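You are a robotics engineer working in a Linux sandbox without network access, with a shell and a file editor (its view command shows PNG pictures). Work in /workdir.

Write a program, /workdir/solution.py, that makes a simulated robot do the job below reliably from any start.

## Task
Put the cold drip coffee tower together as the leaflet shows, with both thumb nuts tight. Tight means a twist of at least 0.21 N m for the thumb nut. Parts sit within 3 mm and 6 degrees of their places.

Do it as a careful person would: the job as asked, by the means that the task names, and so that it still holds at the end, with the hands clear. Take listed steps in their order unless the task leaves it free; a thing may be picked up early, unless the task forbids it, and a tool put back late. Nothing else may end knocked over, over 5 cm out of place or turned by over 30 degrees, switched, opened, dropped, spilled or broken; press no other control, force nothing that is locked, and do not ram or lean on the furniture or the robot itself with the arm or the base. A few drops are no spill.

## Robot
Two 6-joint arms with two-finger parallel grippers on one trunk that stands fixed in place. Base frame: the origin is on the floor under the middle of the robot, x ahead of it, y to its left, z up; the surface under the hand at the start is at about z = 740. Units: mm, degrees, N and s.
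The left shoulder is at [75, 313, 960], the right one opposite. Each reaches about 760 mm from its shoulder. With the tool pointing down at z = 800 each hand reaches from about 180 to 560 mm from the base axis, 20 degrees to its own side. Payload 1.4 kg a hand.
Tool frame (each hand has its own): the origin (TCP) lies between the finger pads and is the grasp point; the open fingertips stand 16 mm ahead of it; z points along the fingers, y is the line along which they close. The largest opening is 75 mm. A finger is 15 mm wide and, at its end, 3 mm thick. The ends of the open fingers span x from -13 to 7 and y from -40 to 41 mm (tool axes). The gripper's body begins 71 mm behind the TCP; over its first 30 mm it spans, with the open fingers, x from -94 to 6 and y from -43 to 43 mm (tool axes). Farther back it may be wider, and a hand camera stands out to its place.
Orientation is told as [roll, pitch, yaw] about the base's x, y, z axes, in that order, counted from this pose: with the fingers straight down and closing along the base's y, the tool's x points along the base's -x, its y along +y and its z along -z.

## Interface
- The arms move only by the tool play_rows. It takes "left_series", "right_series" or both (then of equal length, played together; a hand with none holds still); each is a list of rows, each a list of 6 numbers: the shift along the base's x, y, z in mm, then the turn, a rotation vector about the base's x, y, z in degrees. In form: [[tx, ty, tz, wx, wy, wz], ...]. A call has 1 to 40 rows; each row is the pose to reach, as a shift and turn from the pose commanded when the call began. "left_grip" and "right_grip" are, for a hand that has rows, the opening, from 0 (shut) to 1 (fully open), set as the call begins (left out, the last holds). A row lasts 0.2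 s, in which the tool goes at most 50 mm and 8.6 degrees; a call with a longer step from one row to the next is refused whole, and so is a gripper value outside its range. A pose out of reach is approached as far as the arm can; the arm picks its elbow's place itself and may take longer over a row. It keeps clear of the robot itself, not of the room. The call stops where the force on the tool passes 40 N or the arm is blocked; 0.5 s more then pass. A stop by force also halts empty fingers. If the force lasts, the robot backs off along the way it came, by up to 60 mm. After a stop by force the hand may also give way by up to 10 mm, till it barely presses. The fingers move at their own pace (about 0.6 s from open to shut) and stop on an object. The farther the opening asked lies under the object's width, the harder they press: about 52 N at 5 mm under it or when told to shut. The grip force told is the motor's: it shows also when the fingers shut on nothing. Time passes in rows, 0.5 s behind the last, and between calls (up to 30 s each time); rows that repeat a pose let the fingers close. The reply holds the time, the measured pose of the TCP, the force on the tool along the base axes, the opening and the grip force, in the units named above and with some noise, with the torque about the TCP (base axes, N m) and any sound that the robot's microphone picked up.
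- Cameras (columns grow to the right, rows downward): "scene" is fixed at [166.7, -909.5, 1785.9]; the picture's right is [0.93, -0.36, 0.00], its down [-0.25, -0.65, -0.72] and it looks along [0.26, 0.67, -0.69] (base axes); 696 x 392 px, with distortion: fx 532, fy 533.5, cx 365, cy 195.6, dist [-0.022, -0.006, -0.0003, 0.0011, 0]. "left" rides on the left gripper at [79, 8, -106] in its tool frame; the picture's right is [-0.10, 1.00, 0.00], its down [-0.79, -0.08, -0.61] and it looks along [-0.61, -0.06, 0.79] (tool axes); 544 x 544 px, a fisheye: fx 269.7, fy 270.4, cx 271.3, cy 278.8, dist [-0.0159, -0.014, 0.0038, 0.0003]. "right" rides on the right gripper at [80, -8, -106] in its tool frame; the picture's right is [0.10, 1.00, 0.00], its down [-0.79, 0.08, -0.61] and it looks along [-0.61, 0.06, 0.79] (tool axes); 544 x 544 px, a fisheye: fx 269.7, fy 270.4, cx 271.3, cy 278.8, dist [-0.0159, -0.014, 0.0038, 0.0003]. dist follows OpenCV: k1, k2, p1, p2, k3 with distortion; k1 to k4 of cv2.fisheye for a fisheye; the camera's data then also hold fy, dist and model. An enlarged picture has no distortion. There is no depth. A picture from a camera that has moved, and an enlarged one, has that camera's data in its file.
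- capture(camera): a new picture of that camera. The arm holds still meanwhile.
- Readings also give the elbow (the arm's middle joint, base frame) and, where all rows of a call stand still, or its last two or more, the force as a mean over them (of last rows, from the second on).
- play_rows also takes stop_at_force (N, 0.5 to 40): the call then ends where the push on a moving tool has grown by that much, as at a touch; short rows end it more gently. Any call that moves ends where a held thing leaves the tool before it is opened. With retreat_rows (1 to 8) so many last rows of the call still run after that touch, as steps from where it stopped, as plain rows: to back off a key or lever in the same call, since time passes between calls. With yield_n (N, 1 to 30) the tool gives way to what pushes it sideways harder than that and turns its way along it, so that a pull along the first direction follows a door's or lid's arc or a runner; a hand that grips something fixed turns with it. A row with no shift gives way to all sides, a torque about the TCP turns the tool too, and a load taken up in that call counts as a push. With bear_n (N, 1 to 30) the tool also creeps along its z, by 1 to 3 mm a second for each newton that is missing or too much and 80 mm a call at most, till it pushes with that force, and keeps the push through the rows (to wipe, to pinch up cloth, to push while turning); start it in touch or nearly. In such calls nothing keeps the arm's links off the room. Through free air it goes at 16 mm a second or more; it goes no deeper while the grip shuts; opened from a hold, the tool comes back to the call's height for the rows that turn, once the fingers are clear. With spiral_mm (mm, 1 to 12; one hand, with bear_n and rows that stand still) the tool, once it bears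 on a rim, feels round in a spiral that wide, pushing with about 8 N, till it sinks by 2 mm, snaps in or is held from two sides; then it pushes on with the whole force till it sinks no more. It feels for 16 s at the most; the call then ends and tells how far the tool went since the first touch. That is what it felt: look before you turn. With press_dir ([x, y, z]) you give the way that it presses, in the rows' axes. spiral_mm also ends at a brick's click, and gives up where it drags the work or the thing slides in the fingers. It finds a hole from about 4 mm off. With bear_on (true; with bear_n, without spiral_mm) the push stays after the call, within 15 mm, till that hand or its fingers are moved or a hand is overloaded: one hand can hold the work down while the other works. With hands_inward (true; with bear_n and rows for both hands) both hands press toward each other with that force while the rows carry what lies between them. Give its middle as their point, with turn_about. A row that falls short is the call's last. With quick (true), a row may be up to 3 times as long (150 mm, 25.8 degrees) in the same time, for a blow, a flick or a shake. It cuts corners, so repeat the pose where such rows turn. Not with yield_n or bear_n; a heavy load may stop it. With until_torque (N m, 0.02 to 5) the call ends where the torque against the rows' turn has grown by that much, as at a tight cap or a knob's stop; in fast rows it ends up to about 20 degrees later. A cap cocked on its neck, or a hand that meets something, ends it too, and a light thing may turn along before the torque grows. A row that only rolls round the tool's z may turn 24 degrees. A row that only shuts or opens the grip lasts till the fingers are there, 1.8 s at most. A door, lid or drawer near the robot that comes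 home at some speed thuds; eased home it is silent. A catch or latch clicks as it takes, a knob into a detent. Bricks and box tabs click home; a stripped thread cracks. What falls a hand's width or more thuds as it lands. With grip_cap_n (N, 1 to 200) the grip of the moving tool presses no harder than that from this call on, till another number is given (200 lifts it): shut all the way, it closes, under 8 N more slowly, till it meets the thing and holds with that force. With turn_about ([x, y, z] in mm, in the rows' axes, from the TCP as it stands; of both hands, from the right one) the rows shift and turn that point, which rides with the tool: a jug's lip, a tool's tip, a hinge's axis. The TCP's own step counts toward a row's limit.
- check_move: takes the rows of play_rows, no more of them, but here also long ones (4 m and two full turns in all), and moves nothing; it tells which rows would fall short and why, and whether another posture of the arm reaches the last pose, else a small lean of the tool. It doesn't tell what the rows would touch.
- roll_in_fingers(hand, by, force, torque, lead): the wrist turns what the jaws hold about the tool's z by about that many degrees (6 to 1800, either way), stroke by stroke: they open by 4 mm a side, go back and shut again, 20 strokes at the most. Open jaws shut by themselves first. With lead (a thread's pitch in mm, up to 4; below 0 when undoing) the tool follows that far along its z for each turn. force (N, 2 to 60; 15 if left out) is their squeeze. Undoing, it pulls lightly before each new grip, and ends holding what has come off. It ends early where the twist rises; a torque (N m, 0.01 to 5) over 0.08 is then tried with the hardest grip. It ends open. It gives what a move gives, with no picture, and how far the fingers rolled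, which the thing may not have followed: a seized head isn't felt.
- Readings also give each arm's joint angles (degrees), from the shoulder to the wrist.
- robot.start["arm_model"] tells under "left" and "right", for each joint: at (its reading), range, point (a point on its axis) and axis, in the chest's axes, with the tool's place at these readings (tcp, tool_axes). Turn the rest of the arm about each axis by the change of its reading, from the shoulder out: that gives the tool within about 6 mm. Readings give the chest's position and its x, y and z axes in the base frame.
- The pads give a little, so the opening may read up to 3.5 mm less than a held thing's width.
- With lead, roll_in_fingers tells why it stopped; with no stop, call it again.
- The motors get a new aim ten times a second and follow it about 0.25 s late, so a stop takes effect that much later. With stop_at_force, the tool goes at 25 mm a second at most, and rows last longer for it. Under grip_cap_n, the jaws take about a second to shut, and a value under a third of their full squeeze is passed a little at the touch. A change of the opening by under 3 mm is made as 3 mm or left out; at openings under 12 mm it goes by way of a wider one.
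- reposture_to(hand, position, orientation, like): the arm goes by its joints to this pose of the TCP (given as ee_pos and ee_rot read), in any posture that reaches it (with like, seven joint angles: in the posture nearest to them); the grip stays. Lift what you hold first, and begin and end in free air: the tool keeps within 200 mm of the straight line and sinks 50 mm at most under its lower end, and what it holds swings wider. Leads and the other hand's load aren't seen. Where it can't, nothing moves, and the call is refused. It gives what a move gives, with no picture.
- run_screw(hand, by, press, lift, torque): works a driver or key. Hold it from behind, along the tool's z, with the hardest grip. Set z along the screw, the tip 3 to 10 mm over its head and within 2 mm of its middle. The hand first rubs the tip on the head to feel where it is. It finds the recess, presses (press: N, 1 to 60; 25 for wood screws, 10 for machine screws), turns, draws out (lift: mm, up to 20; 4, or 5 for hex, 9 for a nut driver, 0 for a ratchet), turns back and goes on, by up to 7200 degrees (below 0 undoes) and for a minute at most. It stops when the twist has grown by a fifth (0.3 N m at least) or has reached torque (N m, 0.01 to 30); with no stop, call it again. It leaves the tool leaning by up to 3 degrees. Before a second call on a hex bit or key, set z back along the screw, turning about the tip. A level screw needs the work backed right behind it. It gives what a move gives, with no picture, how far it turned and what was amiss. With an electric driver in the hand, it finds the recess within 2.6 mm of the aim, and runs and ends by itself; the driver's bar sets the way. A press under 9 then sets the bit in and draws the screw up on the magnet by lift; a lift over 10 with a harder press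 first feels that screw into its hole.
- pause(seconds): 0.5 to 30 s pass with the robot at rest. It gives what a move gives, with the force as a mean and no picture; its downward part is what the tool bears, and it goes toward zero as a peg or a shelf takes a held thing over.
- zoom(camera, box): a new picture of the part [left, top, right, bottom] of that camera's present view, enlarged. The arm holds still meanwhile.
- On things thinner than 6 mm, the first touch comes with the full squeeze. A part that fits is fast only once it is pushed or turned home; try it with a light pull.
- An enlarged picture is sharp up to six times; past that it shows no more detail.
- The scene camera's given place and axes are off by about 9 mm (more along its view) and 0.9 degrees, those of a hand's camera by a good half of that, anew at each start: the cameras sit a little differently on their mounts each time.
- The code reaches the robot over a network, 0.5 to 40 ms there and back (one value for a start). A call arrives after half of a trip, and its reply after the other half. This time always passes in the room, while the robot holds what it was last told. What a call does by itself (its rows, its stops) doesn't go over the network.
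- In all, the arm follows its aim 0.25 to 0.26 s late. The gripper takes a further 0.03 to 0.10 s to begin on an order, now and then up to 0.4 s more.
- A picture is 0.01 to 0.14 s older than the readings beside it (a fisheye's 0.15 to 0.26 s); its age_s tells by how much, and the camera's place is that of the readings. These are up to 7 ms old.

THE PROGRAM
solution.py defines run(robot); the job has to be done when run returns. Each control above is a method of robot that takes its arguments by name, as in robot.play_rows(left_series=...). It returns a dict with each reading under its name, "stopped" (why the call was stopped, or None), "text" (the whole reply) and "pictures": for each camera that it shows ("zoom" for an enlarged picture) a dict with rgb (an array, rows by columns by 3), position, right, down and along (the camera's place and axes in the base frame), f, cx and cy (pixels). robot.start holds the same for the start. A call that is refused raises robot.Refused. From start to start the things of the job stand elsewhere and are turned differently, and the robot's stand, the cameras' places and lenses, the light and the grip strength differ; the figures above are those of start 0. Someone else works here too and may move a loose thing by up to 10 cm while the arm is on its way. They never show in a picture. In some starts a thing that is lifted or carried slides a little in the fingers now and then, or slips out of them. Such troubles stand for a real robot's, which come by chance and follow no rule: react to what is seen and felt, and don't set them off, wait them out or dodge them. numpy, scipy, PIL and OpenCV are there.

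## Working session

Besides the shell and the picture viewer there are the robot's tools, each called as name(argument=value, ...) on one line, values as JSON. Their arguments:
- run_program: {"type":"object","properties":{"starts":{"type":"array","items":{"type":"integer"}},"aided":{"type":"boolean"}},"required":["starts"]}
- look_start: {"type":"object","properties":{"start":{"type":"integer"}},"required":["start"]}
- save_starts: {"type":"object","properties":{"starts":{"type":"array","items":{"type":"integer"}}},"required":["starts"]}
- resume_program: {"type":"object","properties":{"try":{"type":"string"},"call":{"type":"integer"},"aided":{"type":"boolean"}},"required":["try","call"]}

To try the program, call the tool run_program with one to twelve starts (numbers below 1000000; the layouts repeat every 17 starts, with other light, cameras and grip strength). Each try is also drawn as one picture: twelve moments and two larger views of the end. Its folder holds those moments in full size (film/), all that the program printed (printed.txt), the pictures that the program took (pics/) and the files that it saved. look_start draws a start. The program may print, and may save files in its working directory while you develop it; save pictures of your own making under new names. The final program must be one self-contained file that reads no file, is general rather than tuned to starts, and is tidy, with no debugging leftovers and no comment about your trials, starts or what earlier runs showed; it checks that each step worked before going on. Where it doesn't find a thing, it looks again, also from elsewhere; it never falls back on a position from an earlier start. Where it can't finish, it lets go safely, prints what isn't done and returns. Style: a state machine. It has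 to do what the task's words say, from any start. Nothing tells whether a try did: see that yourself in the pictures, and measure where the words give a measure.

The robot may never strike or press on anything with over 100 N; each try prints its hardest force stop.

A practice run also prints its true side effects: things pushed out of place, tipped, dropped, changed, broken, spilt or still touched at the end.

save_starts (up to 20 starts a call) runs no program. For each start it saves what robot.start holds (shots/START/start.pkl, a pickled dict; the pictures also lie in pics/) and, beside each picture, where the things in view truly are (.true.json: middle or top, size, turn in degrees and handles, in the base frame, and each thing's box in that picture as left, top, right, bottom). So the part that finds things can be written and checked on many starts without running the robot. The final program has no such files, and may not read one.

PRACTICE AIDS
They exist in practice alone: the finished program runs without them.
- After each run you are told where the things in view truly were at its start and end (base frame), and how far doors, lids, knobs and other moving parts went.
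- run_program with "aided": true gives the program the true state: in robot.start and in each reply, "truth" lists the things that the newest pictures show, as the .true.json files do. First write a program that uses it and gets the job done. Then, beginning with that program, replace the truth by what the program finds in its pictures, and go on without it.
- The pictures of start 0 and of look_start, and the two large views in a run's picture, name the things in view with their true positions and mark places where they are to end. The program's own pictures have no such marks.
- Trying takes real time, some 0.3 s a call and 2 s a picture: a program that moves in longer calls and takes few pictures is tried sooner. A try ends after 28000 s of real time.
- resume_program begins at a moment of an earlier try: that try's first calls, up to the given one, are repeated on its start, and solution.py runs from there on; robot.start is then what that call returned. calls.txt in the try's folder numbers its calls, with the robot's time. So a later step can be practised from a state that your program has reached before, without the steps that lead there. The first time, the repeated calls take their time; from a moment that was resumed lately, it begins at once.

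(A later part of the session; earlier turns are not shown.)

run_program(starts=[1007,1008,1009,1010,1011,1012])

```text
start 1007: the program ran to its end; ended at 1677 s after 1600 calls; force stops 0; side effects: none; picture: runs/060_start1007/film.png
truly, at the start (base frame, mm): dripper base middle [499.0, 115.0, 853.0], turned -15.0 degrees; pillar sleeve middle [408.0, 392.0, 791.0], turned -79.0 degrees; pillar sleeve middle [428.0, -243.0, 791.0], turned -90.0 degrees; dripper shelf middle [613.0, 362.0, 754.0], turned -77.0 degrees; pillar sleeve middle [422.0, 324.0, 791.0], turned -79.0 degrees; pillar sleeve middle [428.0, -173.0, 791.0], turned -90.0 degrees; dripper shelf middle [520.0, 343.0, 754.0], turned -80.0 degrees; small carafe middle [508.0, -80.0, 781.0], turned -72.0 degrees; filter cup middle [649.0, -219.0, 776.0], turned -162.0 degrees; coffee sieve middle [568.0, -173.0, 772.0], turned -90.0 degrees; dripper tank middle [648.0, -97.0, 789.0], turned -31.0 degrees; knobbed lid middle [498.0, -274.0, 763.0], turned 75.0 degrees; thumb nut middle [388.0, 259.0, 751.0], turned 151.0 degrees; thumb nut middle [372.0, -27.0, 748.0], turned -120.0 degrees; dripper frame board middle [520.0, 343.0, 753.0], turned -79.0 degrees; dripper cup board middle [528.0, -173.0, 753.0], turned -90.0 degrees
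truly, at the end (base frame, mm): dripper base middle [315.0, 11.0, 853.0], turned -97.0 degrees; pillar sleeve middle [324.0, 83.0, 903.0], turned -141.0 degrees; pillar sleeve middle [307.0, -60.0, 903.0], turned -53.0 degrees; dripper shelf middle [315.0, 11.0, 952.0], turned -97.0 degrees; pillar sleeve middle [324.0, 83.0, 805.0], turned 165.0 degrees; pillar sleeve middle [307.0, -60.0, 805.0], turned 9.0 degrees; dripper shelf middle [316.0, 12.0, 854.0], turned -97.0 degrees; small carafe middle [316.0, 11.0, 795.0], turned -109.0 degrees; filter cup middle [317.0, 11.0, 866.0], turned -173.0 degrees; coffee sieve middle [317.0, 12.0, 888.0], turned -32.0 degrees; dripper tank middle [316.0, 12.0, 977.0], turned 0.0 degrees; knobbed lid middle [317.0, 13.0, 1025.0], turned 118.0 degrees; thumb nut middle [323.0, 83.0, 966.0], turned -92.0 degrees; thumb nut middle [307.0, -60.0, 966.0], turned 28.0 degrees; dripper frame board middle [519.0, 343.0, 753.0], turned -79.0 degrees; dripper cup board middle [528.0, -173.0, 753.0], turned -90.0 degrees

start 1008: the program ran to its end; ended at 1794 s after 1581 calls; force stops 0; side effects: none; picture: runs/060_start1008/film.png
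truly, at the start (base frame, mm): dripper base middle [462.0, -70.0, 853.0], turned 98.0 degrees; pillar sleeve middle [418.0, 246.0, 791.0], turned -92.0 degrees; pillar sleeve middle [420.0, -370.0, 791.0], turned -90.0 degrees; dripper shelf middle [663.0, 245.0, 753.0], turned -27.0 degrees; pillar sleeve middle [415.0, 176.0, 791.0], turned -92.0 degrees; pillar sleeve middle [420.0, -300.0, 791.0], turned -90.0 degrees; dripper shelf middle [515.0, 173.0, 754.0], turned -93.0 degrees; small carafe middle [510.0, -235.0, 781.0], turned -90.0 degrees; filter cup middle [643.0, -453.0, 766.0], turned 18.0 degrees; coffee sieve middle [560.0, -300.0, 772.0], turned -90.0 degrees; dripper tank middle [692.0, -266.0, 781.0], turned 125.0 degrees; knobbed lid middle [523.0, -417.0, 762.0], turned -114.0 degrees; thumb nut middle [386.0, 136.0, 756.0], turned 24.0 degrees; thumb nut middle [391.0, -421.0, 751.0], turned -13.0 degrees; dripper cup board middle [520.0, -300.0, 753.0], turned -90.0 degrees
truly, at the end (base frame, mm): dripper base middle [301.0, -13.0, 853.0], turned 84.0 degrees; pillar sleeve middle [309.0, 58.0, 903.0], turned -136.0 degrees; pillar sleeve middle [294.0, -85.0, 903.0], turned -34.0 degrees; dripper shelf middle [301.0, -13.0, 952.0], turned -96.0 degrees; pillar sleeve middle [309.0, 58.0, 805.0], turned 159.0 degrees; pillar sleeve middle [294.0, -85.0, 805.0], turned 29.0 degrees; dripper shelf middle [302.0, -13.0, 854.0], turned -96.0 degrees; small carafe middle [302.0, -13.0, 795.0], turned -109.0 degrees; filter cup middle [303.0, -13.0, 866.0], turned 91.0 degrees; coffee sieve middle [303.0, -12.0, 888.0], turned -42.0 degrees; dripper tank middle [302.0, -12.0, 977.0], turned -156.0 degrees; knobbed lid middle [302.0,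 -11.0, 1025.0], turned -5.0 degrees; thumb nut middle [309.0, 58.0, 966.0], turned -125.0 degrees; thumb nut middle [294.0, -85.0, 966.0], turned -156.0 degrees; dripper cup board middle [520.0, -301.0, 753.0], turned -90.0 degrees; dripper frame board middle [512.0, 178.0, 753.0], turned -94.0 degrees

start 1009: the program ran to its end; ended at 1767 s after 1671 calls; force stops 0; side effects: none; picture: runs/060_start1009/film.png
truly, at the start (base frame, mm): dripper base middle [502.0, 39.0, 853.0], turned -77.0 degrees; pillar sleeve middle [496.0, 354.0, 791.0], turned -86.0 degrees; pillar sleeve middle [471.0, -277.0, 791.0], turned -89.0 degrees; dripper shelf middle [695.0, 297.0, 754.0], turned -84.0 degrees; pillar sleeve middle [501.0, 284.0, 791.0], turned -86.0 degrees; pillar sleeve middle [470.0, -207.0, 791.0], turned -89.0 degrees; dripper shelf middle [596.0, 343.0, 754.0], turned 77.0 degrees; small carafe middle [527.0, -140.0, 781.0], turned -127.0 degrees; filter cup middle [659.0, -233.0, 776.0], turned 145.0 degrees; coffee sieve middle [559.0, -329.0, 769.0], turned -74.0 degrees; dripper tank middle [701.0, -99.0, 789.0], turned 158.0 degrees; knobbed lid middle [535.0, -247.0, 763.0], turned 5.0 degrees; thumb nut middle [453.0, 316.0, 751.0], turned 33.0 degrees; thumb nut middle [454.0, -165.0, 756.0], turned 100.0 degrees; dripper frame board middle [601.0, 291.0, 753.0], turned -86.0 degrees; tea towel middle [152.0, -800.0, 880.0], its own corners [[-63.0, -642.0, 880.0], [-66.0, -942.0, 881.0], [357.0, -951.0, 880.0], [360.0, -651.0, 880.0]], 100% lying open
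truly, at the end (base frame, mm): dripper base middle [320.0, -4.0, 853.0], turned -90.0 degrees; pillar sleeve middle [320.0, 68.0, 903.0], turned -143.0 degrees; pillar sleeve middle [320.0, -75.0, 903.0], turned -48.0 degrees; dripper shelf middle [320.0, -4.0, 952.0], turned -90.0 degrees; pillar sleeve middle [320.0, 68.0, 805.0], turned -171.0 degrees; pillar sleeve middle [320.0, -75.0, 805.0], turned -6.0 degrees; dripper shelf middle [320.0, -4.0, 854.0], turned 90.0 degrees; small carafe middle [319.0, -4.0, 795.0], turned -139.0 degrees; filter cup middle [320.0, -3.0, 866.0], turned 137.0 degrees; coffee sieve middle [321.0, -4.0, 888.0], turned -8.0 degrees; dripper tank middle [320.0, -3.0, 977.0], turned -172.0 degrees; knobbed lid middle [320.0, -2.0, 1025.0], turned 41.0 degrees; thumb nut middle [320.0, 68.0, 966.0], turned 138.0 degrees; thumb nut middle [319.0, -76.0, 966.0], turned -109.0 degrees; dripper frame board middle [600.0, 291.0, 753.0], turned -86.0 degrees; dripper cup board middle [570.0, -206.0, 753.0], turned -89.0 degrees

start 1010: the program ran to its end; ended at 1720 s after 1700 calls; force stops 0; side effects: none; picture: runs/060_start1010/film.png
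truly, at the start (base frame, mm): dripper base middle [486.0, 36.0, 853.0], turned 29.0 degrees; pillar sleeve middle [478.0, 389.0, 791.0], turned -98.0 degrees; pillar sleeve middle [482.0, -287.0, 791.0], turned -92.0 degrees; dripper shelf middle [710.0, 325.0, 754.0], turned -178.0 degrees; pillar sleeve middle [469.0, 320.0, 791.0], turned -98.0 degrees; pillar sleeve middle [484.0, -217.0, 791.0], turned -92.0 degrees; dripper shelf middle [554.0, 388.0, 754.0], turned 74.0 degrees; small carafe middle [576.0, -154.0, 781.0], turned -92.0 degrees; filter cup middle [685.0, -253.0, 776.0], turned 150.0 degrees; coffee sieve middle [438.0, -145.0, 769.0], turned 80.0 degrees; dripper tank middle [676.0, -157.0, 789.0], turned -92.0 degrees; knobbed lid middle [555.0, -297.0, 763.0], turned -1.0 degrees; thumb nut middle [487.0, 251.0, 756.0], turned 87.0 degrees; thumb nut middle [437.0, -298.0, 751.0], turned 104.0 degrees; dripper cup board middle [584.0, -220.0, 753.0], turned -92.0 degrees; tea towel middle [152.0, -800.0, 880.0], its own corners [[-63.0, -642.0, 880.0], [-66.0, -942.0, 881.0], [357.0, -951.0, 880.0], [359.0, -651.0, 880.0]], 100% lying open
truly, at the end (base frame, mm): dripper base middle [323.0, 0.0, 853.0], turned 95.0 degrees; pillar sleeve middle [317.0, 72.0, 903.0], turned -157.0 degrees; pillar sleeve middle [329.0, -72.0, 903.0], turned -65.0 degrees; dripper shelf middle [323.0, 0.0, 952.0], turned 95.0 degrees; pillar sleeve middle [317.0, 72.0, 805.0], turned 147.0 degrees; pillar sleeve middle [329.0, -71.0, 805.0], turned -8.0 degrees; dripper shelf middle [323.0, 0.0, 854.0], turned 95.0 degrees; small carafe middle [324.0, 0.0, 795.0], turned -101.0 degrees; filter cup middle [322.0, 1.0, 866.0], turned 152.0 degrees;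 coffee sieve middle [323.0, 1.0, 888.0], turned 84.0 degrees; dripper tank middle [323.0, 1.0, 977.0], turned -59.0 degrees; knobbed lid middle [323.0, 2.0, 1025.0], turned 43.0 degrees; thumb nut middle [317.0, 72.0, 966.0], turned -160.0 degrees; thumb nut middle [330.0, -72.0, 966.0], turned -61.0 degrees; dripper frame board middle [568.0, 307.0, 753.0], turned -98.0 degrees; dripper cup board middle [584.0, -220.0, 753.0], turned -92.0 degrees

start 1011: the program ran to its end; ended at 1966 s after 1906 calls; force stops 0; side effects: none; picture: runs/060_start1011/film.png
truly, at the start (base frame, mm): dripper base middle [486.0, -161.0, 853.0], turned -89.0 degrees; pillar sleeve middle [403.0, 178.0, 791.0], turned -94.0 degrees; pillar sleeve middle [424.0, -481.0, 791.0], turned -87.0 degrees; dripper shelf middle [623.0, 57.0, 754.0], turned -101.0 degrees; pillar sleeve middle [399.0, 108.0, 791.0], turned -94.0 degrees; pillar sleeve middle [420.0, -412.0, 791.0], turned -87.0 degrees; dripper shelf middle [521.0, 149.0, 754.0], turned 82.0 degrees; small carafe middle [507.0, -342.0, 781.0], turned -87.0 degrees; filter cup middle [341.0, -326.0, 766.0], turned -151.0 degrees; coffee sieve middle [504.0, -436.0, 772.0], turned 23.0 degrees; dripper tank middle [695.0, -363.0, 773.0], turned 102.0 degrees; knobbed lid middle [516.0, -525.0, 762.0], turned 39.0 degrees; thumb nut middle [422.0, 8.0, 756.0], turned -87.0 degrees; thumb nut middle [576.0, -325.0, 756.0], turned 86.0 degrees; dripper cup board middle [520.0, -407.0, 753.0], turned -87.0 degrees; dripper frame board middle [498.0, 101.0, 753.0], turned -94.0 degrees
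truly, at the end (base frame, mm): dripper base middle [279.0, -9.0, 853.0], turned -92.0 degrees; pillar sleeve middle [283.0, 63.0, 805.0], turned -131.0 degrees; pillar sleeve middle [276.0, -81.0, 805.0], turned -4.0 degrees; dripper shelf middle [279.0, -9.0, 952.0], turned -93.0 degrees; pillar sleeve middle [283.0, 63.0, 903.0], turned -121.0 degrees; pillar sleeve middle [276.0, -81.0, 903.0], turned -20.0 degrees; dripper shelf middle [279.0, -9.0, 854.0], turned 88.0 degrees; small carafe middle [280.0, -9.0, 795.0], turned -1.0 degrees; filter cup middle [280.0, -8.0, 866.0], turned 157.0 degrees; coffee sieve middle [281.0, -8.0, 888.0], turned 110.0 degrees; dripper tank middle [280.0, -8.0, 977.0], turned -176.0 degrees; knobbed lid middle [280.0, -7.0, 1025.0], turned 144.0 degrees; thumb nut middle [282.0, 63.0, 966.0], turned 71.0 degrees; thumb nut middle [276.0, -81.0, 966.0], turned -119.0 degrees; dripper cup board middle [520.0, -407.0, 753.0], turned -87.0 degrees; dripper frame board middle [497.0, 104.0, 753.0], turned -95.0 degrees

start 1012: the program ran to its end; ended at 1729 s after 1726 calls; force stops 0; side effects: none; picture: runs/060_start1012/film.png
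truly, at the start (base frame, mm): dripper base middle [488.0, -11.0, 853.0], turned -165.0 degrees; pillar sleeve middle [477.0, 265.0, 791.0], turned -87.0 degrees; pillar sleeve middle [478.0, -333.0, 791.0], turned -87.0 degrees; dripper shelf middle [685.0, 177.0, 754.0], turned 73.0 degrees; pillar sleeve middle [480.0, 195.0, 791.0], turned -87.0 degrees; pillar sleeve middle [475.0, -263.0, 791.0], turned -87.0 degrees; dripper shelf middle [580.0, 200.0, 754.0], turned -88.0 degrees; small carafe middle [521.0, -178.0, 781.0], turned 77.0 degrees; filter cup middle [682.0, -327.0, 776.0], turned 15.0 degrees; coffee sieve middle [568.0, -259.0, 772.0], turned 10.0 degrees; dripper tank middle [689.0, -227.0, 789.0], turned 44.0 degrees; knobbed lid middle [560.0, -346.0, 763.0], turned -77.0 degrees; thumb nut middle [433.0, 223.0, 751.0], turned -75.0 degrees; thumb nut middle [448.0, -144.0, 750.0], turned 85.0 degrees; dripper frame board middle [580.0, 200.0, 753.0], turned -87.0 degrees; dripper cup board middle [575.0, -259.0, 753.0], turned -87.0 degrees
truly, at the end (base frame, mm): dripper base middle [325.0, -14.0, 853.0], turned -97.0 degrees; pillar sleeve middle [334.0, 57.0, 903.0], turned -129.0 degrees; pillar sleeve middle [316.0, -86.0, 903.0], turned -38.0 degrees; dripper shelf middle [325.0, -14.0, 952.0], turned 83.0 degrees; pillar sleeve middle [334.0, 57.0, 805.0], turned -175.0 degrees; pillar sleeve middle [316.0, -86.0, 805.0], turned 19.0 degrees; dripper shelf middle [324.0, -14.0, 854.0], turned -97.0 degrees; small carafe middle [325.0, -14.0, 795.0], turned 48.0 degrees; filter cup middle [324.0, -13.0, 866.0], turned 23.0 degrees; coffee sieve middle [324.0, -13.0, 888.0], turned 61.0 degrees; dripper tank middle [325.0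, -13.0, 977.0], turned 86.0 degrees; knobbed lid middle [325.0, -12.0, 1025.0], turned -23.0 degrees; thumb nut middle [334.0, 57.0, 966.0], turned 39.0 degrees; thumb nut middle [316.0, -86.0, 966.0], turned 159.0 degrees; dripper cup board middle [575.0, -259.0, 753.0], turned -88.0 degrees; dripper frame board middle [578.0, 203.0, 753.0], turned -88.0 degrees
```

```bash
cd /workdir && for d in runs/053_* runs/060_*; do echo "$d printed=$(wc -c < $d/printed.txt) pauses: $(grep pause $d/calls.txt | awk '{print $1"@"$2}' | tr '\n' ' ')"; done; cat dev/fp.py; ls runs/060_start1007/film; md5sum solution.py final_053.py; grep -n "pause" solution.py
```

```text
runs/053_start1001 printed=0 pauses: 
runs/053_start1002 printed=0 pauses: 
runs/053_start1003 printed=0 pauses: 447@381.6 
runs/053_start1004 printed=0 pauses: 
runs/053_start1005 printed=0 pauses: 486@421.1 
runs/053_start1006 printed=0 pauses: 
runs/060_start1007 printed=0 pauses: 456@419.8 
runs/060_start1008 printed=0 pauses: 
runs/060_start1009 printed=0 pauses: 958@760.5 1295@1267.5 
runs/060_start1010 printed=0 pauses: 
runs/060_start1011 printed=0 pauses: 
runs/060_start1012 printed=0 pauses: 
# fp.py run cols size call...: pictures of a final-build run (no calls.pkl) -> dev/m.png
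import sys,os,cv2,numpy as np
d='/workdir/runs/'+sys.argv[1]; cols,size=int(sys.argv[2]),int(sys.argv[3])
calls=[int(l.split()[0]) for l in open(d+'/calls.txt') if l.split()[3] in('capture','zoom')]
files=[f for f in sorted(os.listdir(d+'/pics'),key=lambda f:int(f.split('_')[0])) if f.endswith('.png') and int(f.split('_')[0])>0]
print(len(calls),len(files)); m=dict(zip(calls,files)); ims=[]
for n in map(int,sys.argv[4:]):
    im=cv2.imread(d+'/pics/'+m[n])[::-1,::-1]; s=size/max(im.shape[:2]); im=cv2.resize((255*(im/255.)**.8).astype(np.uint8),None,fx=s,fy=s,interpolation=cv2.INTER_AREA)[:size,:size]
    W=np.zeros((size,size,3),np.uint8); W[:im.shape[0],:im.shape[1]]=im; cv2.putText(W,f'{n} {m[n]}',(3,14),0,.45,(0,255,255),1); ims.append(W)
ims+=[0*ims[0]]*(-len(ims)%cols)
cv2.imwrite('/workdir/dev/m.png',np.vstack([np.hstack(ims[i:i+cols]) for i in range(0,len(ims),cols)]))
00_0s.png
01_69s.png
02_107s.png
03_178s.png
04_252s.png
05_399s.png
06_555s.png
07_802s.png
08_943s.png
09_1169s.png
10_1378s.png
11_1677s.png
70b3df1ab452e058c6386e0c59ea71c5  solution.py
70b3df1ab452e058c6386e0c59ea71c5  final_053.py
2996:        reply = self.robot.pause(seconds=0.5)
```

View /workdir/runs/060_start1011/film.png

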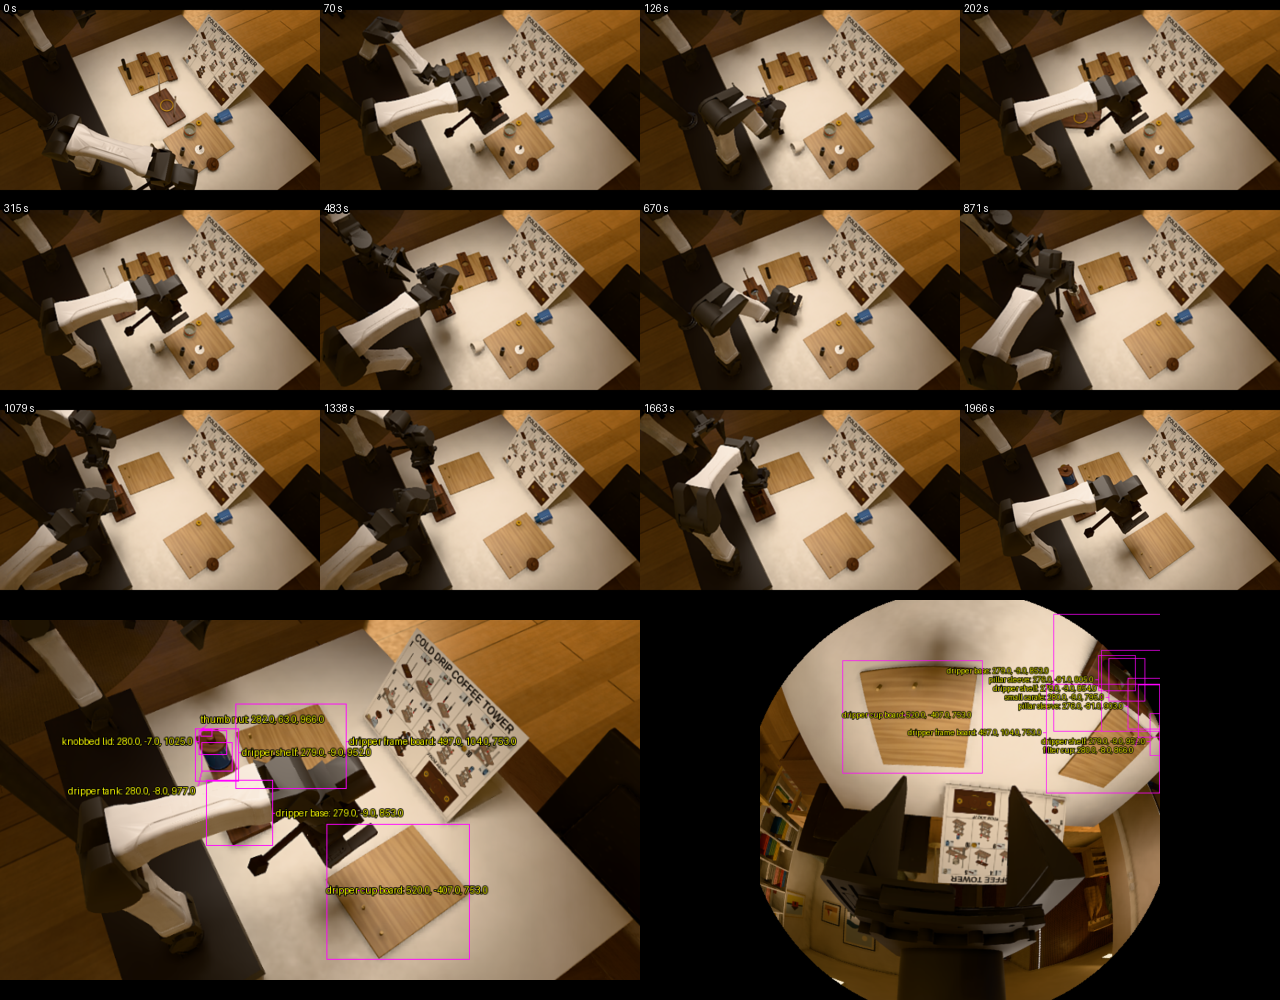

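```bash
cd /workdir && for p in "060_start1007 456" "060_start1009 958" "060_start1009 1295" "053_start1005 486" "053_start1003 447"; do set -- $p; echo "== $1 $2"; awk -v n=$2 '$1>=n-22 && $1<=n+14 {printf "%s:%s:%s ", $1,$2,substr($4,1,4)}' runs/$1/calls.txt; echo; done; sed -n 2990,3043p solution.py
```

```text
== 060_start1007 456
434:399.4:play 435:402.3:play 436:405.5:play 437:407.2:play 438:408.5:play 439:409.6:play 440:411.8:play 441:411.8:capt 442:411.9:zoom 443:411.9:zoom 444:411.9:zoom 445:412.0:capt 446:412.1:zoom 447:412.1:zoom 448:412.2:zoom 449:412.3:zoom 450:412.4:zoom 451:413.7:chec 452:414.8:play 453:418.5:play 454:418.5:capt 455:418.7:zoom 456:419.8:paus 457:419.9:chec 458:421.8:play 459:423.1:play 460:423.1:capt 461:423.1:zoom 462:423.2:zoom 463:423.2:zoom 464:423.2:zoom 465:423.3:chec 466:426.0:play 467:426.0:capt 468:426.1:zoom 469:426.1:zoom 470:426.1:zoom 
== 060_start1009 958
936:734.8:play 937:735.8:play 938:736.7:play 939:736.7:capt 940:736.9:zoom 941:736.9:zoom 942:737.0:zoom 943:737.1:capt 944:737.2:zoom 945:737.3:zoom 946:737.3:zoom 947:737.5:zoom 948:737.5:zoom 949:738.9:play 950:739.9:play 951:741.2:play 952:742.8:play 953:746.5:play 954:750.2:play 955:754.0:play 956:757.7:play 957:759.5:play 958:760.5:paus 959:761.5:play 960:762.4:play 961:762.8:chec 962:768.3:play 963:768.4:chec 964:773.7:play 965:774.0:chec 966:778.3:play 967:778.4:capt 968:778.5:zoom 969:778.5:zoom 970:778.6:zoom 971:778.7:capt 972:778.9:zoom 
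== 060_start1009 1295
1273:1241.7:play 1274:1242.7:play 1275:1243.6:play 1276:1243.6:capt 1277:1243.8:zoom 1278:1243.8:zoom 1279:1243.9:zoom 1280:1244.1:capt 1281:1244.2:zoom 1282:1244.3:zoom 1283:1244.3:zoom 1284:1244.5:zoom 1285:1244.6:zoom 1286:1245.6:play 1287:1246.9:play 1288:1248.3:play 1289:1249.8:play 1290:1253.5:play 1291:1257.5:play 1292:1261.2:play 1293:1264.8:play 1294:1266.5:play 1295:1267.5:paus 1296:1268.5:play 1297:1269.4:play 1298:1269.6:chec 1299:1275.8:play 1300:1275.9:capt 1301:1276.0:zoom 1302:1276.1:zoom 1303:1276.1:zoom 1304:1276.3:capt 1305:1276.4:zoom 1306:1276.5:zoom 1307:1276.5:zoom 1308:1276.7:zoom 1309:1276.8:zoom 
== 053_start1005 486
464:394.3:play 465:395.8:play 466:404.3:play 467:405.6:play 468:407.0:play 469:408.9:play 470:410.8:play 471:412.9:play 472:414.2:play 473:415.1:play 474:416.7:play 475:418.2:play 476:418.2:capt 477:418.3:zoom 478:418.3:zoom 479:418.3:zoom 480:418.4:capt 481:418.5:zoom 482:418.5:zoom 483:418.5:zoom 484:418.6:zoom 485:418.7:zoom 486:421.1:paus 487:421.3:chec 488:427.4:play 489:427.4:capt 490:427.5:zoom 491:427.5:zoom 492:427.5:zoom 493:427.5:zoom 494:427.5:chec 495:429.3:play 496:429.3:capt 497:429.3:zoom 498:429.3:zoom 499:429.3:zoom 500:429.3:zoom 
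== 053_start1003 447
425:361.2:play 426:364.2:play 427:367.4:play 428:368.9:play 429:370.2:play 430:371.4:play 431:373.3:play 432:373.4:capt 433:373.5:zoom 434:373.5:zoom 435:373.6:zoom 436:373.7:capt 437:373.8:zoom 438:373.9:zoom 439:373.9:zoom 440:374.0:zoom 441:374.1:zoom 442:375.2:chec 443:376.5:play 444:380.2:play 445:380.3:capt 446:380.5:zoom 447:381.6:paus 448:381.6:chec 449:383.6:play 450:384.9:play 451:385.0:capt 452:385.0:zoom 453:385.1:zoom 454:385.1:zoom 455:385.2:zoom 456:385.2:chec 457:388.2:play 458:388.2:capt 459:388.3:zoom 460:388.3:zoom 461:388.4:zoom 
        if not move:
            raise Setback(f"the {thing.shape.name} is not seated")
        return self.begin_move(thing, move)

    def recover(self):
        """Brings the hands into the clear, with whatever they still hold."""
        reply = self.robot.pause(seconds=0.5)
        self.watchers = []
        for arm in self.arms:
            arm.read(reply)
            if norm(arm.lag[:3]) > 25:
                arm.slide(arm.tool, 0.5, lag=pushing(0))
            if arm.held and not arm.has_hold:
                thing, arm.squeezing = arm.held, False
                self.hands.forget_held(arm)
                thing.lost = True
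                self.on_seat |= (self.move.goal.then is None and self.offset is not None
                                 and norm((thing.pose - self.seat)[:2, 3]) < 25)
                arm.grip(thing.grip.opening, grip_cap_n=200)
                self.hands.back_off(arm, arm.tool @ shift(thing.grip.retreat))
            elif arm.held and self.on_seat:
                height = self.step.entry + 12 - self.hands.height_over(arm, self.place)[2]
                arm.grip(0 if arm.squeezing else None, grip_cap_n=200)
                self.hands.back_off(arm, raised(arm.tool, max(height, 0)))
                self.on_seat = False
            elif arm.squeezing and not arm.held:
                arm.grip(arm.opening + 22, grip_cap_n=200)
                self.hands.back_off(arm, drawn_back(arm.tool, 28))
            arm.claims = []
        return State.CHOOSE

    def give_up(self):
        """Sets down what is held, or lets go of it where it is supported."""
        for arm in self.arms:
            if arm.held:
                move = None if self.on_seat else self.planner.put_away(arm)
                if move:
                    self.hands.set_down(arm, move.put @ inverse(move.grip.pose))
                else:
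                    self.hands.let_go(arm)
        return State.FINISH

    def finish(self):
        for arm in sorted(self.arms, key=lambda arm: -arm.side * arm.tool[1, 3]):
            if arm.held or arm.squeezing:
                arm.held = None
                arm.grip(arm.opening + 22, grip_cap_n=200)
            self.hands.park(arm)
        return State.END


def run(robot):
    Job(robot).run()
```

```bash
cd /workdir && python3 dev/fp.py 060_start1009 4 330 940 944 967 972 1277 1281 1300 1305 && cp dev/m.png dev/m2.png && python3 dev/fp.py 060_start1007 4 330 454 455 460 467
```

```text
859 859
828 828
```

View /workdir/dev/m2.png

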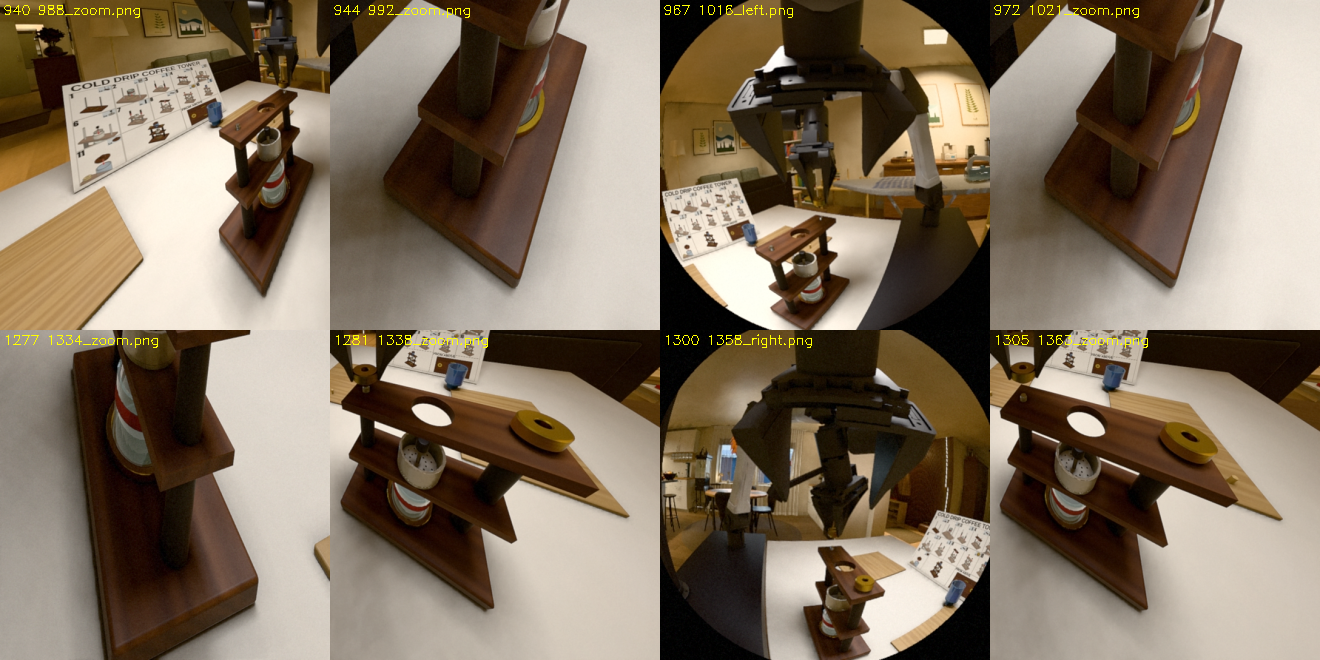

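View /workdir/dev/m.png

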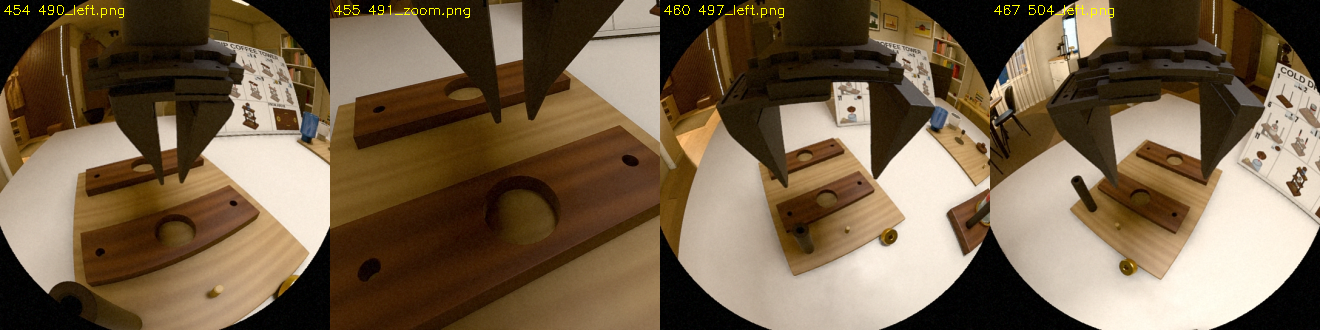

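```bash
cd /workdir && python3 dev/fp.py 053_start1005 4 330 476 480 489 496 && cp dev/m.png dev/m2.png && python3 - <<'E'
import os,cv2,glob,numpy as np
ims=[]
for d in sorted(glob.glob('/workdir/runs/053_*')+glob.glob('/workdir/runs/060_*')):
    fs=[f for f in sorted(os.listdir(d+'/pics'),key=lambda f:int(f.split('_')[0])) if f.endswith('.png')]
    last=[i for i,f in enumerate(fs) if 'zoom' not in f][-1]
    im=cv2.imread(d+'/pics/'+fs[last])[::-1,::-1][200:544,100:444]
    im=cv2.resize((255*(im/255.)**.7).astype(np.uint8),(330,330),interpolation=cv2.INTER_AREA)
    cv2.putText(im,d[-4:],(3,16),0,.55,(0,255,255),1); ims.append(im)
cv2.imwrite('/workdir/dev/m.png',np.vstack([np.hstack(ims[i:i+4]) for i in range(0,12,4)]))
E
grep -n -i "open(\|truth\|pickle\|imwrite\|\blog(\|checkpoint\|# dev\|start [0-9]\|trial\|todo\|print(" solution.py; sed -n 1,40p solution.py
```

```text
843 843
463:        level = np.log(self.blurred(0.8 * blur) + 25)
719:        self.tones = np.log((view.whole.blurred(0.7) + 6) / (table_white(view) + 6)) @ COLOUR_AXES
1208:                trials = state[own] + 0.01 * np.eye(len(own) + 1, len(own), -1)
1209:                expected = inverse(arm.true_mount(trials))
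1211:                    expected = (expected @ inverse(arm.true_pose(joints, slack, trials))
1212:                                @ self.on_table(trials[:, size:]))
2571:    def turn_open(arm, tools, at, **options):
2577:        self.turn_open(arm, tools, at, lag=pushing(0))
2600:        self.turn_open(arm, tools, start, lag=pushing(0))
2694:            print(f"Not done: {step.shape.name} ({self.trouble})")
"""Puts the cold drip coffee tower together as its leaflet shows.

The hand cameras find the parts by fitting their shapes to the pictures. The base is slid to where
both arms reach its top. Each part is then taken, lined up under the eyes of both hands, let down and
checked on its seat; the thumb nuts are turned until the measured twist is enough. The state machine
that runs all this is the class Job at the end of the file.
"""
from collections import namedtuple
from copy import copy
from enum import Enum, auto
from functools import lru_cache
from itertools import combinations, product
from operator import itemgetter

import cv2
import numpy as np
from scipy.spatial import ConvexHull
from scipy.spatial.transform import Rotation

cv2.setNumThreads(1)
first = itemgetter(0)


# ----------------------------------------------------------------------------------------------
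# Rigid motions. Lengths are mm, angles degrees, poses 4 x 4 matrices (or stacks of them).
# ----------------------------------------------------------------------------------------------

EX, EY, UP = np.eye(3)


def dot(a, b):
    return np.einsum("...i,...i->...", a, b)


def cross(a, b):
    a, b = np.asarray(a), np.asarray(b)
    return a[..., [1, 2, 0]] * b[..., [2, 0, 1]] - a[..., [2, 0, 1]] * b[..., [1, 2, 0]]


def norm(v):
```

View /workdir/dev/m2.png

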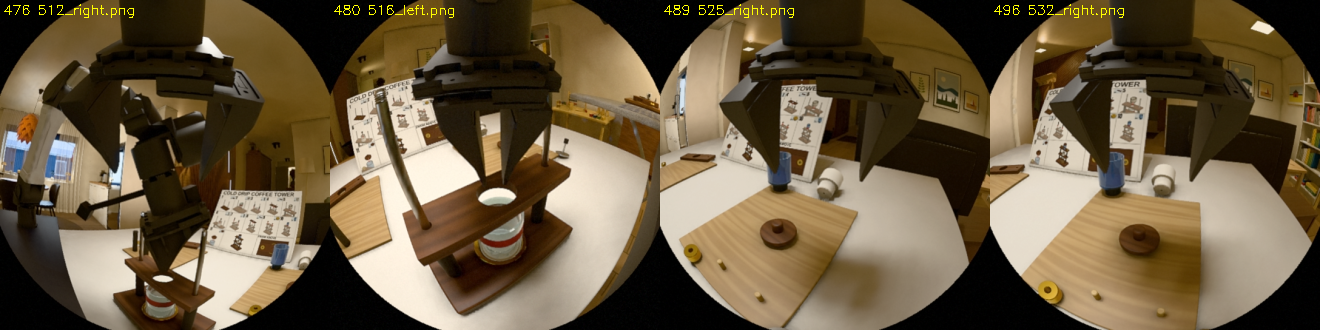

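View /workdir/dev/m.png

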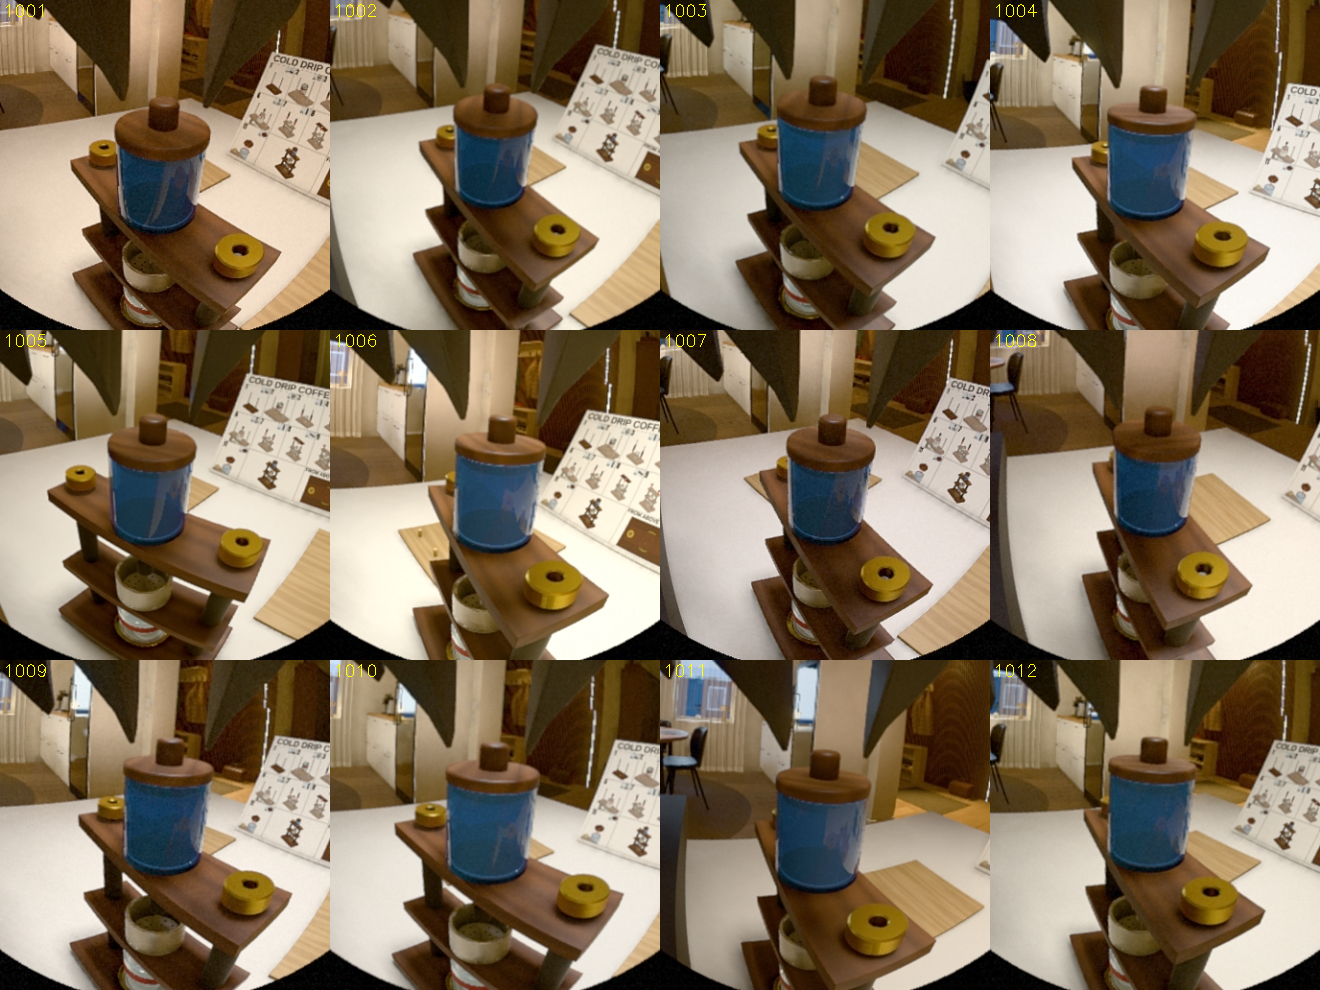

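run_program(starts=[1013,1014,1015,1016,1017])

```text
start 1013: the program ran to its end; ended at 2008 s after 1923 calls; force stops 0; side effects: none; picture: runs/061_start1013/film.png
truly, at the start (base frame, mm): dripper base middle [472.0, -251.0, 853.0], turned 12.0 degrees; pillar sleeve middle [431.0, 70.0, 791.0], turned -91.0 degrees; pillar sleeve middle [430.0, -585.0, 791.0], turned -78.0 degrees; dripper shelf middle [657.0, 90.0, 754.0], turned -132.0 degrees; pillar sleeve middle [430.0, 0.0, 791.0], turned -91.0 degrees; pillar sleeve middle [416.0, -517.0, 791.0], turned -78.0 degrees; dripper shelf middle [530.0, -2.0, 754.0], turned -92.0 degrees; small carafe middle [497.0, -372.0, 778.0], turned -154.0 degrees; filter cup middle [624.0, -579.0, 776.0], turned 119.0 degrees; coffee sieve middle [398.0, -390.0, 768.0], turned 65.0 degrees; dripper tank middle [626.0, -456.0, 789.0], turned -121.0 degrees; knobbed lid middle [529.0, -611.0, 763.0], turned -7.0 degrees; thumb nut middle [372.0, -50.0, 748.0], turned 52.0 degrees; thumb nut middle [477.0, -495.0, 756.0], turned -25.0 degrees; dripper cup board middle [514.0, -497.0, 753.0], turned -78.0 degrees
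truly, at the end (base frame, mm): dripper base middle [264.0, 102.0, 853.0], turned -151.0 degrees; pillar sleeve middle [328.0, 136.0, 805.0], turned -95.0 degrees; pillar sleeve middle [327.0, 136.0, 903.0], turned 45.0 degrees; dripper shelf middle [264.0, 102.0, 952.0], turned -151.0 degrees; pillar sleeve middle [201.0, 68.0, 805.0], turned -3.0 degrees; pillar sleeve middle [201.0, 67.0, 903.0], turned 19.0 degrees; dripper shelf middle [265.0, 102.0, 854.0], turned -152.0 degrees; small carafe middle [265.0, 102.0, 795.0], turned -38.0 degrees; filter cup middle [266.0, 102.0, 866.0], turned -92.0 degrees; coffee sieve middle [267.0, 103.0, 888.0], turned 146.0 degrees; dripper tank middle [265.0, 103.0, 977.0], turned -47.0 degrees; knobbed lid middle [265.0, 103.0, 1025.0], turned 106.0 degrees; thumb nut middle [328.0, 136.0, 966.0], turned 174.0 degrees; thumb nut middle [201.0, 67.0, 966.0], turned -111.0 degrees; dripper cup board middle [514.0, -497.0, 753.0], turned -78.0 degrees

start 1014: the program ran to its end; ended at 1563 s after 1532 calls; force stops 0; side effects: none; picture: runs/061_start1014/film.png
truly, at the start (base frame, mm): dripper base middle [479.0, -55.0, 853.0], turned -94.0 degrees; pillar sleeve middle [410.0, 293.0, 791.0], turned -98.0 degrees; pillar sleeve middle [404.0, -375.0, 791.0], turned -89.0 degrees; dripper shelf middle [634.0, 246.0, 754.0], turned -176.0 degrees; pillar sleeve middle [401.0, 224.0, 791.0], turned -98.0 degrees; pillar sleeve middle [403.0, -305.0, 791.0], turned -89.0 degrees; dripper shelf middle [474.0, 299.0, 754.0], turned -92.0 degrees; small carafe middle [491.0, -239.0, 781.0], turned -89.0 degrees; filter cup middle [632.0, -332.0, 776.0], turned 120.0 degrees; coffee sieve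 middle [663.0, -417.0, 764.0], turned 175.0 degrees; dripper tank middle [606.0, -217.0, 789.0], turned -167.0 degrees; knobbed lid middle [494.0, -369.0, 763.0], turned -89.0 degrees; thumb nut middle [537.0, 149.0, 756.0], turned -78.0 degrees; thumb nut middle [428.0, -253.0, 756.0], turned 139.0 degrees; dripper frame board middle [500.0, 210.0, 753.0], turned -98.0 degrees; dripper cup board middle [503.0, -303.0, 753.0], turned -89.0 degrees
truly, at the end (base frame, mm): dripper base middle [325.0, 8.0, 853.0], turned -95.0 degrees; pillar sleeve middle [331.0, 79.0, 903.0], turned -138.0 degrees; pillar sleeve middle [319.0, -64.0, 903.0], turned -36.0 degrees; dripper shelf middle [325.0, 8.0, 952.0], turned 85.0 degrees; pillar sleeve middle [332.0, 80.0, 805.0], turned 166.0 degrees; pillar sleeve middle [319.0, -64.0, 805.0], turned 43.0 degrees; dripper shelf middle [325.0, 8.0, 854.0], turned -95.0 degrees; small carafe middle [325.0, 8.0, 795.0], turned -100.0 degrees; filter cup middle [325.0, 7.0, 866.0], turned 123.0 degrees; coffee sieve middle [325.0, 8.0, 888.0], turned -139.0 degrees; dripper tank middle [326.0, 8.0, 977.0], turned -128.0 degrees; knobbed lid middle [326.0, 8.0, 1025.0], turned -33.0 degrees; thumb nut middle [332.0, 79.0, 966.0], turned 34.0 degrees; thumb nut middle [319.0, -64.0, 966.0], turned -42.0 degrees; dripper cup board middle [502.0, -303.0, 753.0], turned -89.0 degrees; dripper frame board middle [500.0, 210.0, 753.0], turned -98.0 degrees

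start 1015: the program ran to its end; ended at 1717 s after 1578 calls; force stops 0; side effects: none; picture: runs/061_start1015/film.png
truly, at the start (base frame, mm): dripper base middle [480.0, 85.0, 853.0], turned -14.0 degrees; pillar sleeve middle [471.0, 374.0, 791.0], turned -91.0 degrees; pillar sleeve middle [437.0, -216.0, 791.0], turned -96.0 degrees; dripper shelf middle [655.0, 238.0, 754.0], turned 94.0 degrees; pillar sleeve middle [470.0, 304.0, 791.0], turned -91.0 degrees; pillar sleeve middle [444.0, -146.0, 791.0], turned -96.0 degrees; dripper shelf middle [570.0, 302.0, 754.0], turned -92.0 degrees; small carafe middle [553.0, -85.0, 781.0], turned 112.0 degrees; filter cup middle [645.0, -174.0, 776.0], turned 170.0 degrees; coffee sieve middle [673.0, -71.0, 772.0], turned 170.0 degrees; dripper tank middle [606.0, -247.0, 789.0], turned -11.0 degrees; knobbed lid middle [486.0, -271.0, 761.0], turned -95.0 degrees; thumb nut middle [420.0, 257.0, 753.0], turned 85.0 degrees; thumb nut middle [489.0, -33.0, 752.0], turned -127.0 degrees; dripper frame board middle [570.0, 302.0, 753.0], turned -91.0 degrees; tea towel middle [152.0, -750.0, 880.0], its own corners [[-63.0, -592.0, 880.0], [-66.0, -892.0, 881.0], [357.0, -901.0, 880.0], [360.0, -601.0, 880.0]], 100% lying open
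truly, at the end (base frame, mm): dripper base middle [314.0, 0.0, 853.0], turned -92.0 degrees; pillar sleeve middle [316.0, 72.0, 903.0], turned -135.0 degrees; pillar sleeve middle [311.0, -72.0, 903.0], turned -79.0 degrees; dripper shelf middle [313.0, 0.0, 952.0], turned 88.0 degrees; pillar sleeve middle [316.0, 72.0, 805.0], turned 159.0 degrees; pillar sleeve middle [311.0, -72.0, 805.0], turned -24.0 degrees; dripper shelf middle [313.0, 0.0, 854.0], turned -92.0 degrees; small carafe middle [314.0, 1.0, 795.0], turned 98.0 degrees; filter cup middle [314.0, 0.0, 866.0], turned 107.0 degrees; coffee sieve middle [315.0, 0.0, 888.0], turned -161.0 degrees; dripper tank middle [314.0, 1.0, 977.0], turned 34.0 degrees; knobbed lid middle [315.0, 1.0, 1025.0], turned -36.0 degrees; thumb nut middle [311.0, -72.0, 966.0], turned -61.0 degrees; thumb nut middle [316.0, 72.0, 966.0], turned 79.0 degrees; dripper frame board middle [570.0, 302.0, 753.0], turned -91.0 degrees; dripper cup board middle [543.0, -156.0, 753.0], turned -96.0 degrees

start 1016: the program ran to its end; ended at 1639 s after 1594 calls; force stops 0; side effects: none; picture: runs/061_start1016/film.png
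truly, at the start (base frame, mm): dripper base middle [470.0, -62.0, 853.0], turned 83.0 degrees; pillar sleeve middle [397.0, 264.0, 791.0], turned -81.0 degrees; pillar sleeve middle [420.0, -370.0, 791.0], turned -90.0 degrees; dripper shelf middle [601.0, 226.0, 754.0], turned -79.0 degrees; pillar sleeve middle [408.0, 195.0, 791.0], turned -81.0 degrees; pillar sleeve middle [420.0, -300.0, 791.0], turned -90.0 degrees; dripper shelf middle [507.0, 211.0, 754.0], turned -82.0 degrees; small carafe middle [510.0, -235.0, 781.0], turned -90.0 degrees; filter cup middle [601.0, -392.0, 776.0], turned 25.0 degrees; coffee sieve middle [560.0, -300.0, 772.0], turned -90.0 degrees; dripper tank middle [620.0, -88.0, 768.0], turned 152.0 degrees; knobbed lid middle [518.0, -402.0, 763.0], turned 101.0 degrees; thumb nut middle [453.0, 126.0, 756.0], turned 144.0 degrees; thumb nut middle [493.0, -295.0, 756.0], turned -34.0 degrees; dripper cup board middle [520.0, -300.0, 753.0], turned -90.0 degrees; dripper frame board middle [507.0, 211.0, 753.0], turned -81.0 degrees
truly, at the end (base frame, mm): dripper base middle [319.0, 1.0, 853.0], turned 81.0 degrees; pillar sleeve middle [330.0, 72.0, 903.0], turned -129.0 degrees; pillar sleeve middle [307.0, -70.0, 903.0], turned -37.0 degrees; dripper shelf middle [319.0, 0.0, 952.0], turned -99.0 degrees; pillar sleeve middle [330.0, 72.0, 805.0], turned 176.0 degrees; pillar sleeve middle [307.0, -70.0, 805.0], turned 18.0 degrees; dripper shelf middle [318.0, 1.0, 854.0], turned -99.0 degrees; small carafe middle [318.0, 1.0, 795.0], turned -107.0 degrees; filter cup middle [317.0, 1.0, 866.0], turned 24.0 degrees; coffee sieve middle [317.0, 1.0, 888.0], turned -9.0 degrees; dripper tank middle [320.0, 0.0, 977.0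], turned 27.0 degrees; knobbed lid middle [321.0, 0.0, 1025.0], turned 167.0 degrees; thumb nut middle [330.0, 72.0, 966.0], turned -90.0 degrees; thumb nut middle [307.0, -70.0, 966.0], turned 167.0 degrees; dripper cup board middle [520.0, -300.0, 753.0], turned -90.0 degrees; dripper frame board middle [507.0, 211.0, 753.0], turned -81.0 degrees

start 1017: the program ran to its end; ended at 1870 s after 1751 calls; force stops 0; side effects: none; picture: runs/061_start1017/film.png
truly, at the start (base frame, mm): dripper base middle [478.0, -218.0, 853.0], turned -178.0 degrees; pillar sleeve middle [477.0, 123.0, 791.0], turned -103.0 degrees; pillar sleeve middle [470.0, -520.0, 791.0], turned -90.0 degrees; dripper shelf middle [669.0, -33.0, 754.0], turned -88.0 degrees; pillar sleeve middle [462.0, 55.0, 791.0], turned -103.0 degrees; pillar sleeve middle [470.0, -450.0, 791.0], turned -90.0 degrees; dripper shelf middle [539.0, 94.0, 754.0], turned 87.0 degrees; small carafe middle [560.0, -385.0, 781.0], turned -90.0 degrees; filter cup middle [684.0, -519.0, 776.0], turned 67.0 degrees; coffee sieve middle [466.0, -351.0, 772.0], turned -109.0 degrees; dripper tank middle [686.0, -263.0, 768.0], turned -5.0 degrees; knobbed lid middle [560.0, -576.0, 760.0], turned 140.0 degrees; thumb nut middle [421.0, 16.0, 756.0], turned -165.0 degrees; thumb nut middle [525.0, -451.0, 756.0], turned -14.0 degrees; dripper cup board middle [570.0, -450.0, 753.0], turned -90.0 degrees
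truly, at the end (base frame, mm): dripper base middle [317.0, 12.0, 853.0], turned 95.0 degrees; pillar sleeve middle [312.0, 83.0, 805.0], turned -167.0 degrees; pillar sleeve middle [311.0, 84.0, 903.0], turned -12.0 degrees; dripper shelf middle [317.0, 12.0, 952.0], turned -86.0 degrees; pillar sleeve middle [323.0, -60.0, 805.0], turned -105.0 degrees; pillar sleeve middle [323.0, -60.0, 903.0], turned -24.0 degrees; dripper shelf middle [318.0, 12.0, 854.0], turned 95.0 degrees; small carafe middle [317.0, 12.0, 795.0], turned -77.0 degrees; filter cup middle [318.0, 11.0, 866.0], turned 98.0 degrees; coffee sieve middle [318.0, 13.0, 888.0], turned -59.0 degrees; dripper tank middle [317.0, 12.0, 977.0], turned -3.0 degrees; knobbed lid middle [318.0, 12.0, 1025.0], turned -123.0 degrees; thumb nut middle [323.0, -60.0, 966.0], turned 16.0 degrees; thumb nut middle [311.0, 83.0, 966.0], turned -152.0 degrees; dripper cup board middle [570.0, -450.0, 753.0], turned -90.0 degrees
```

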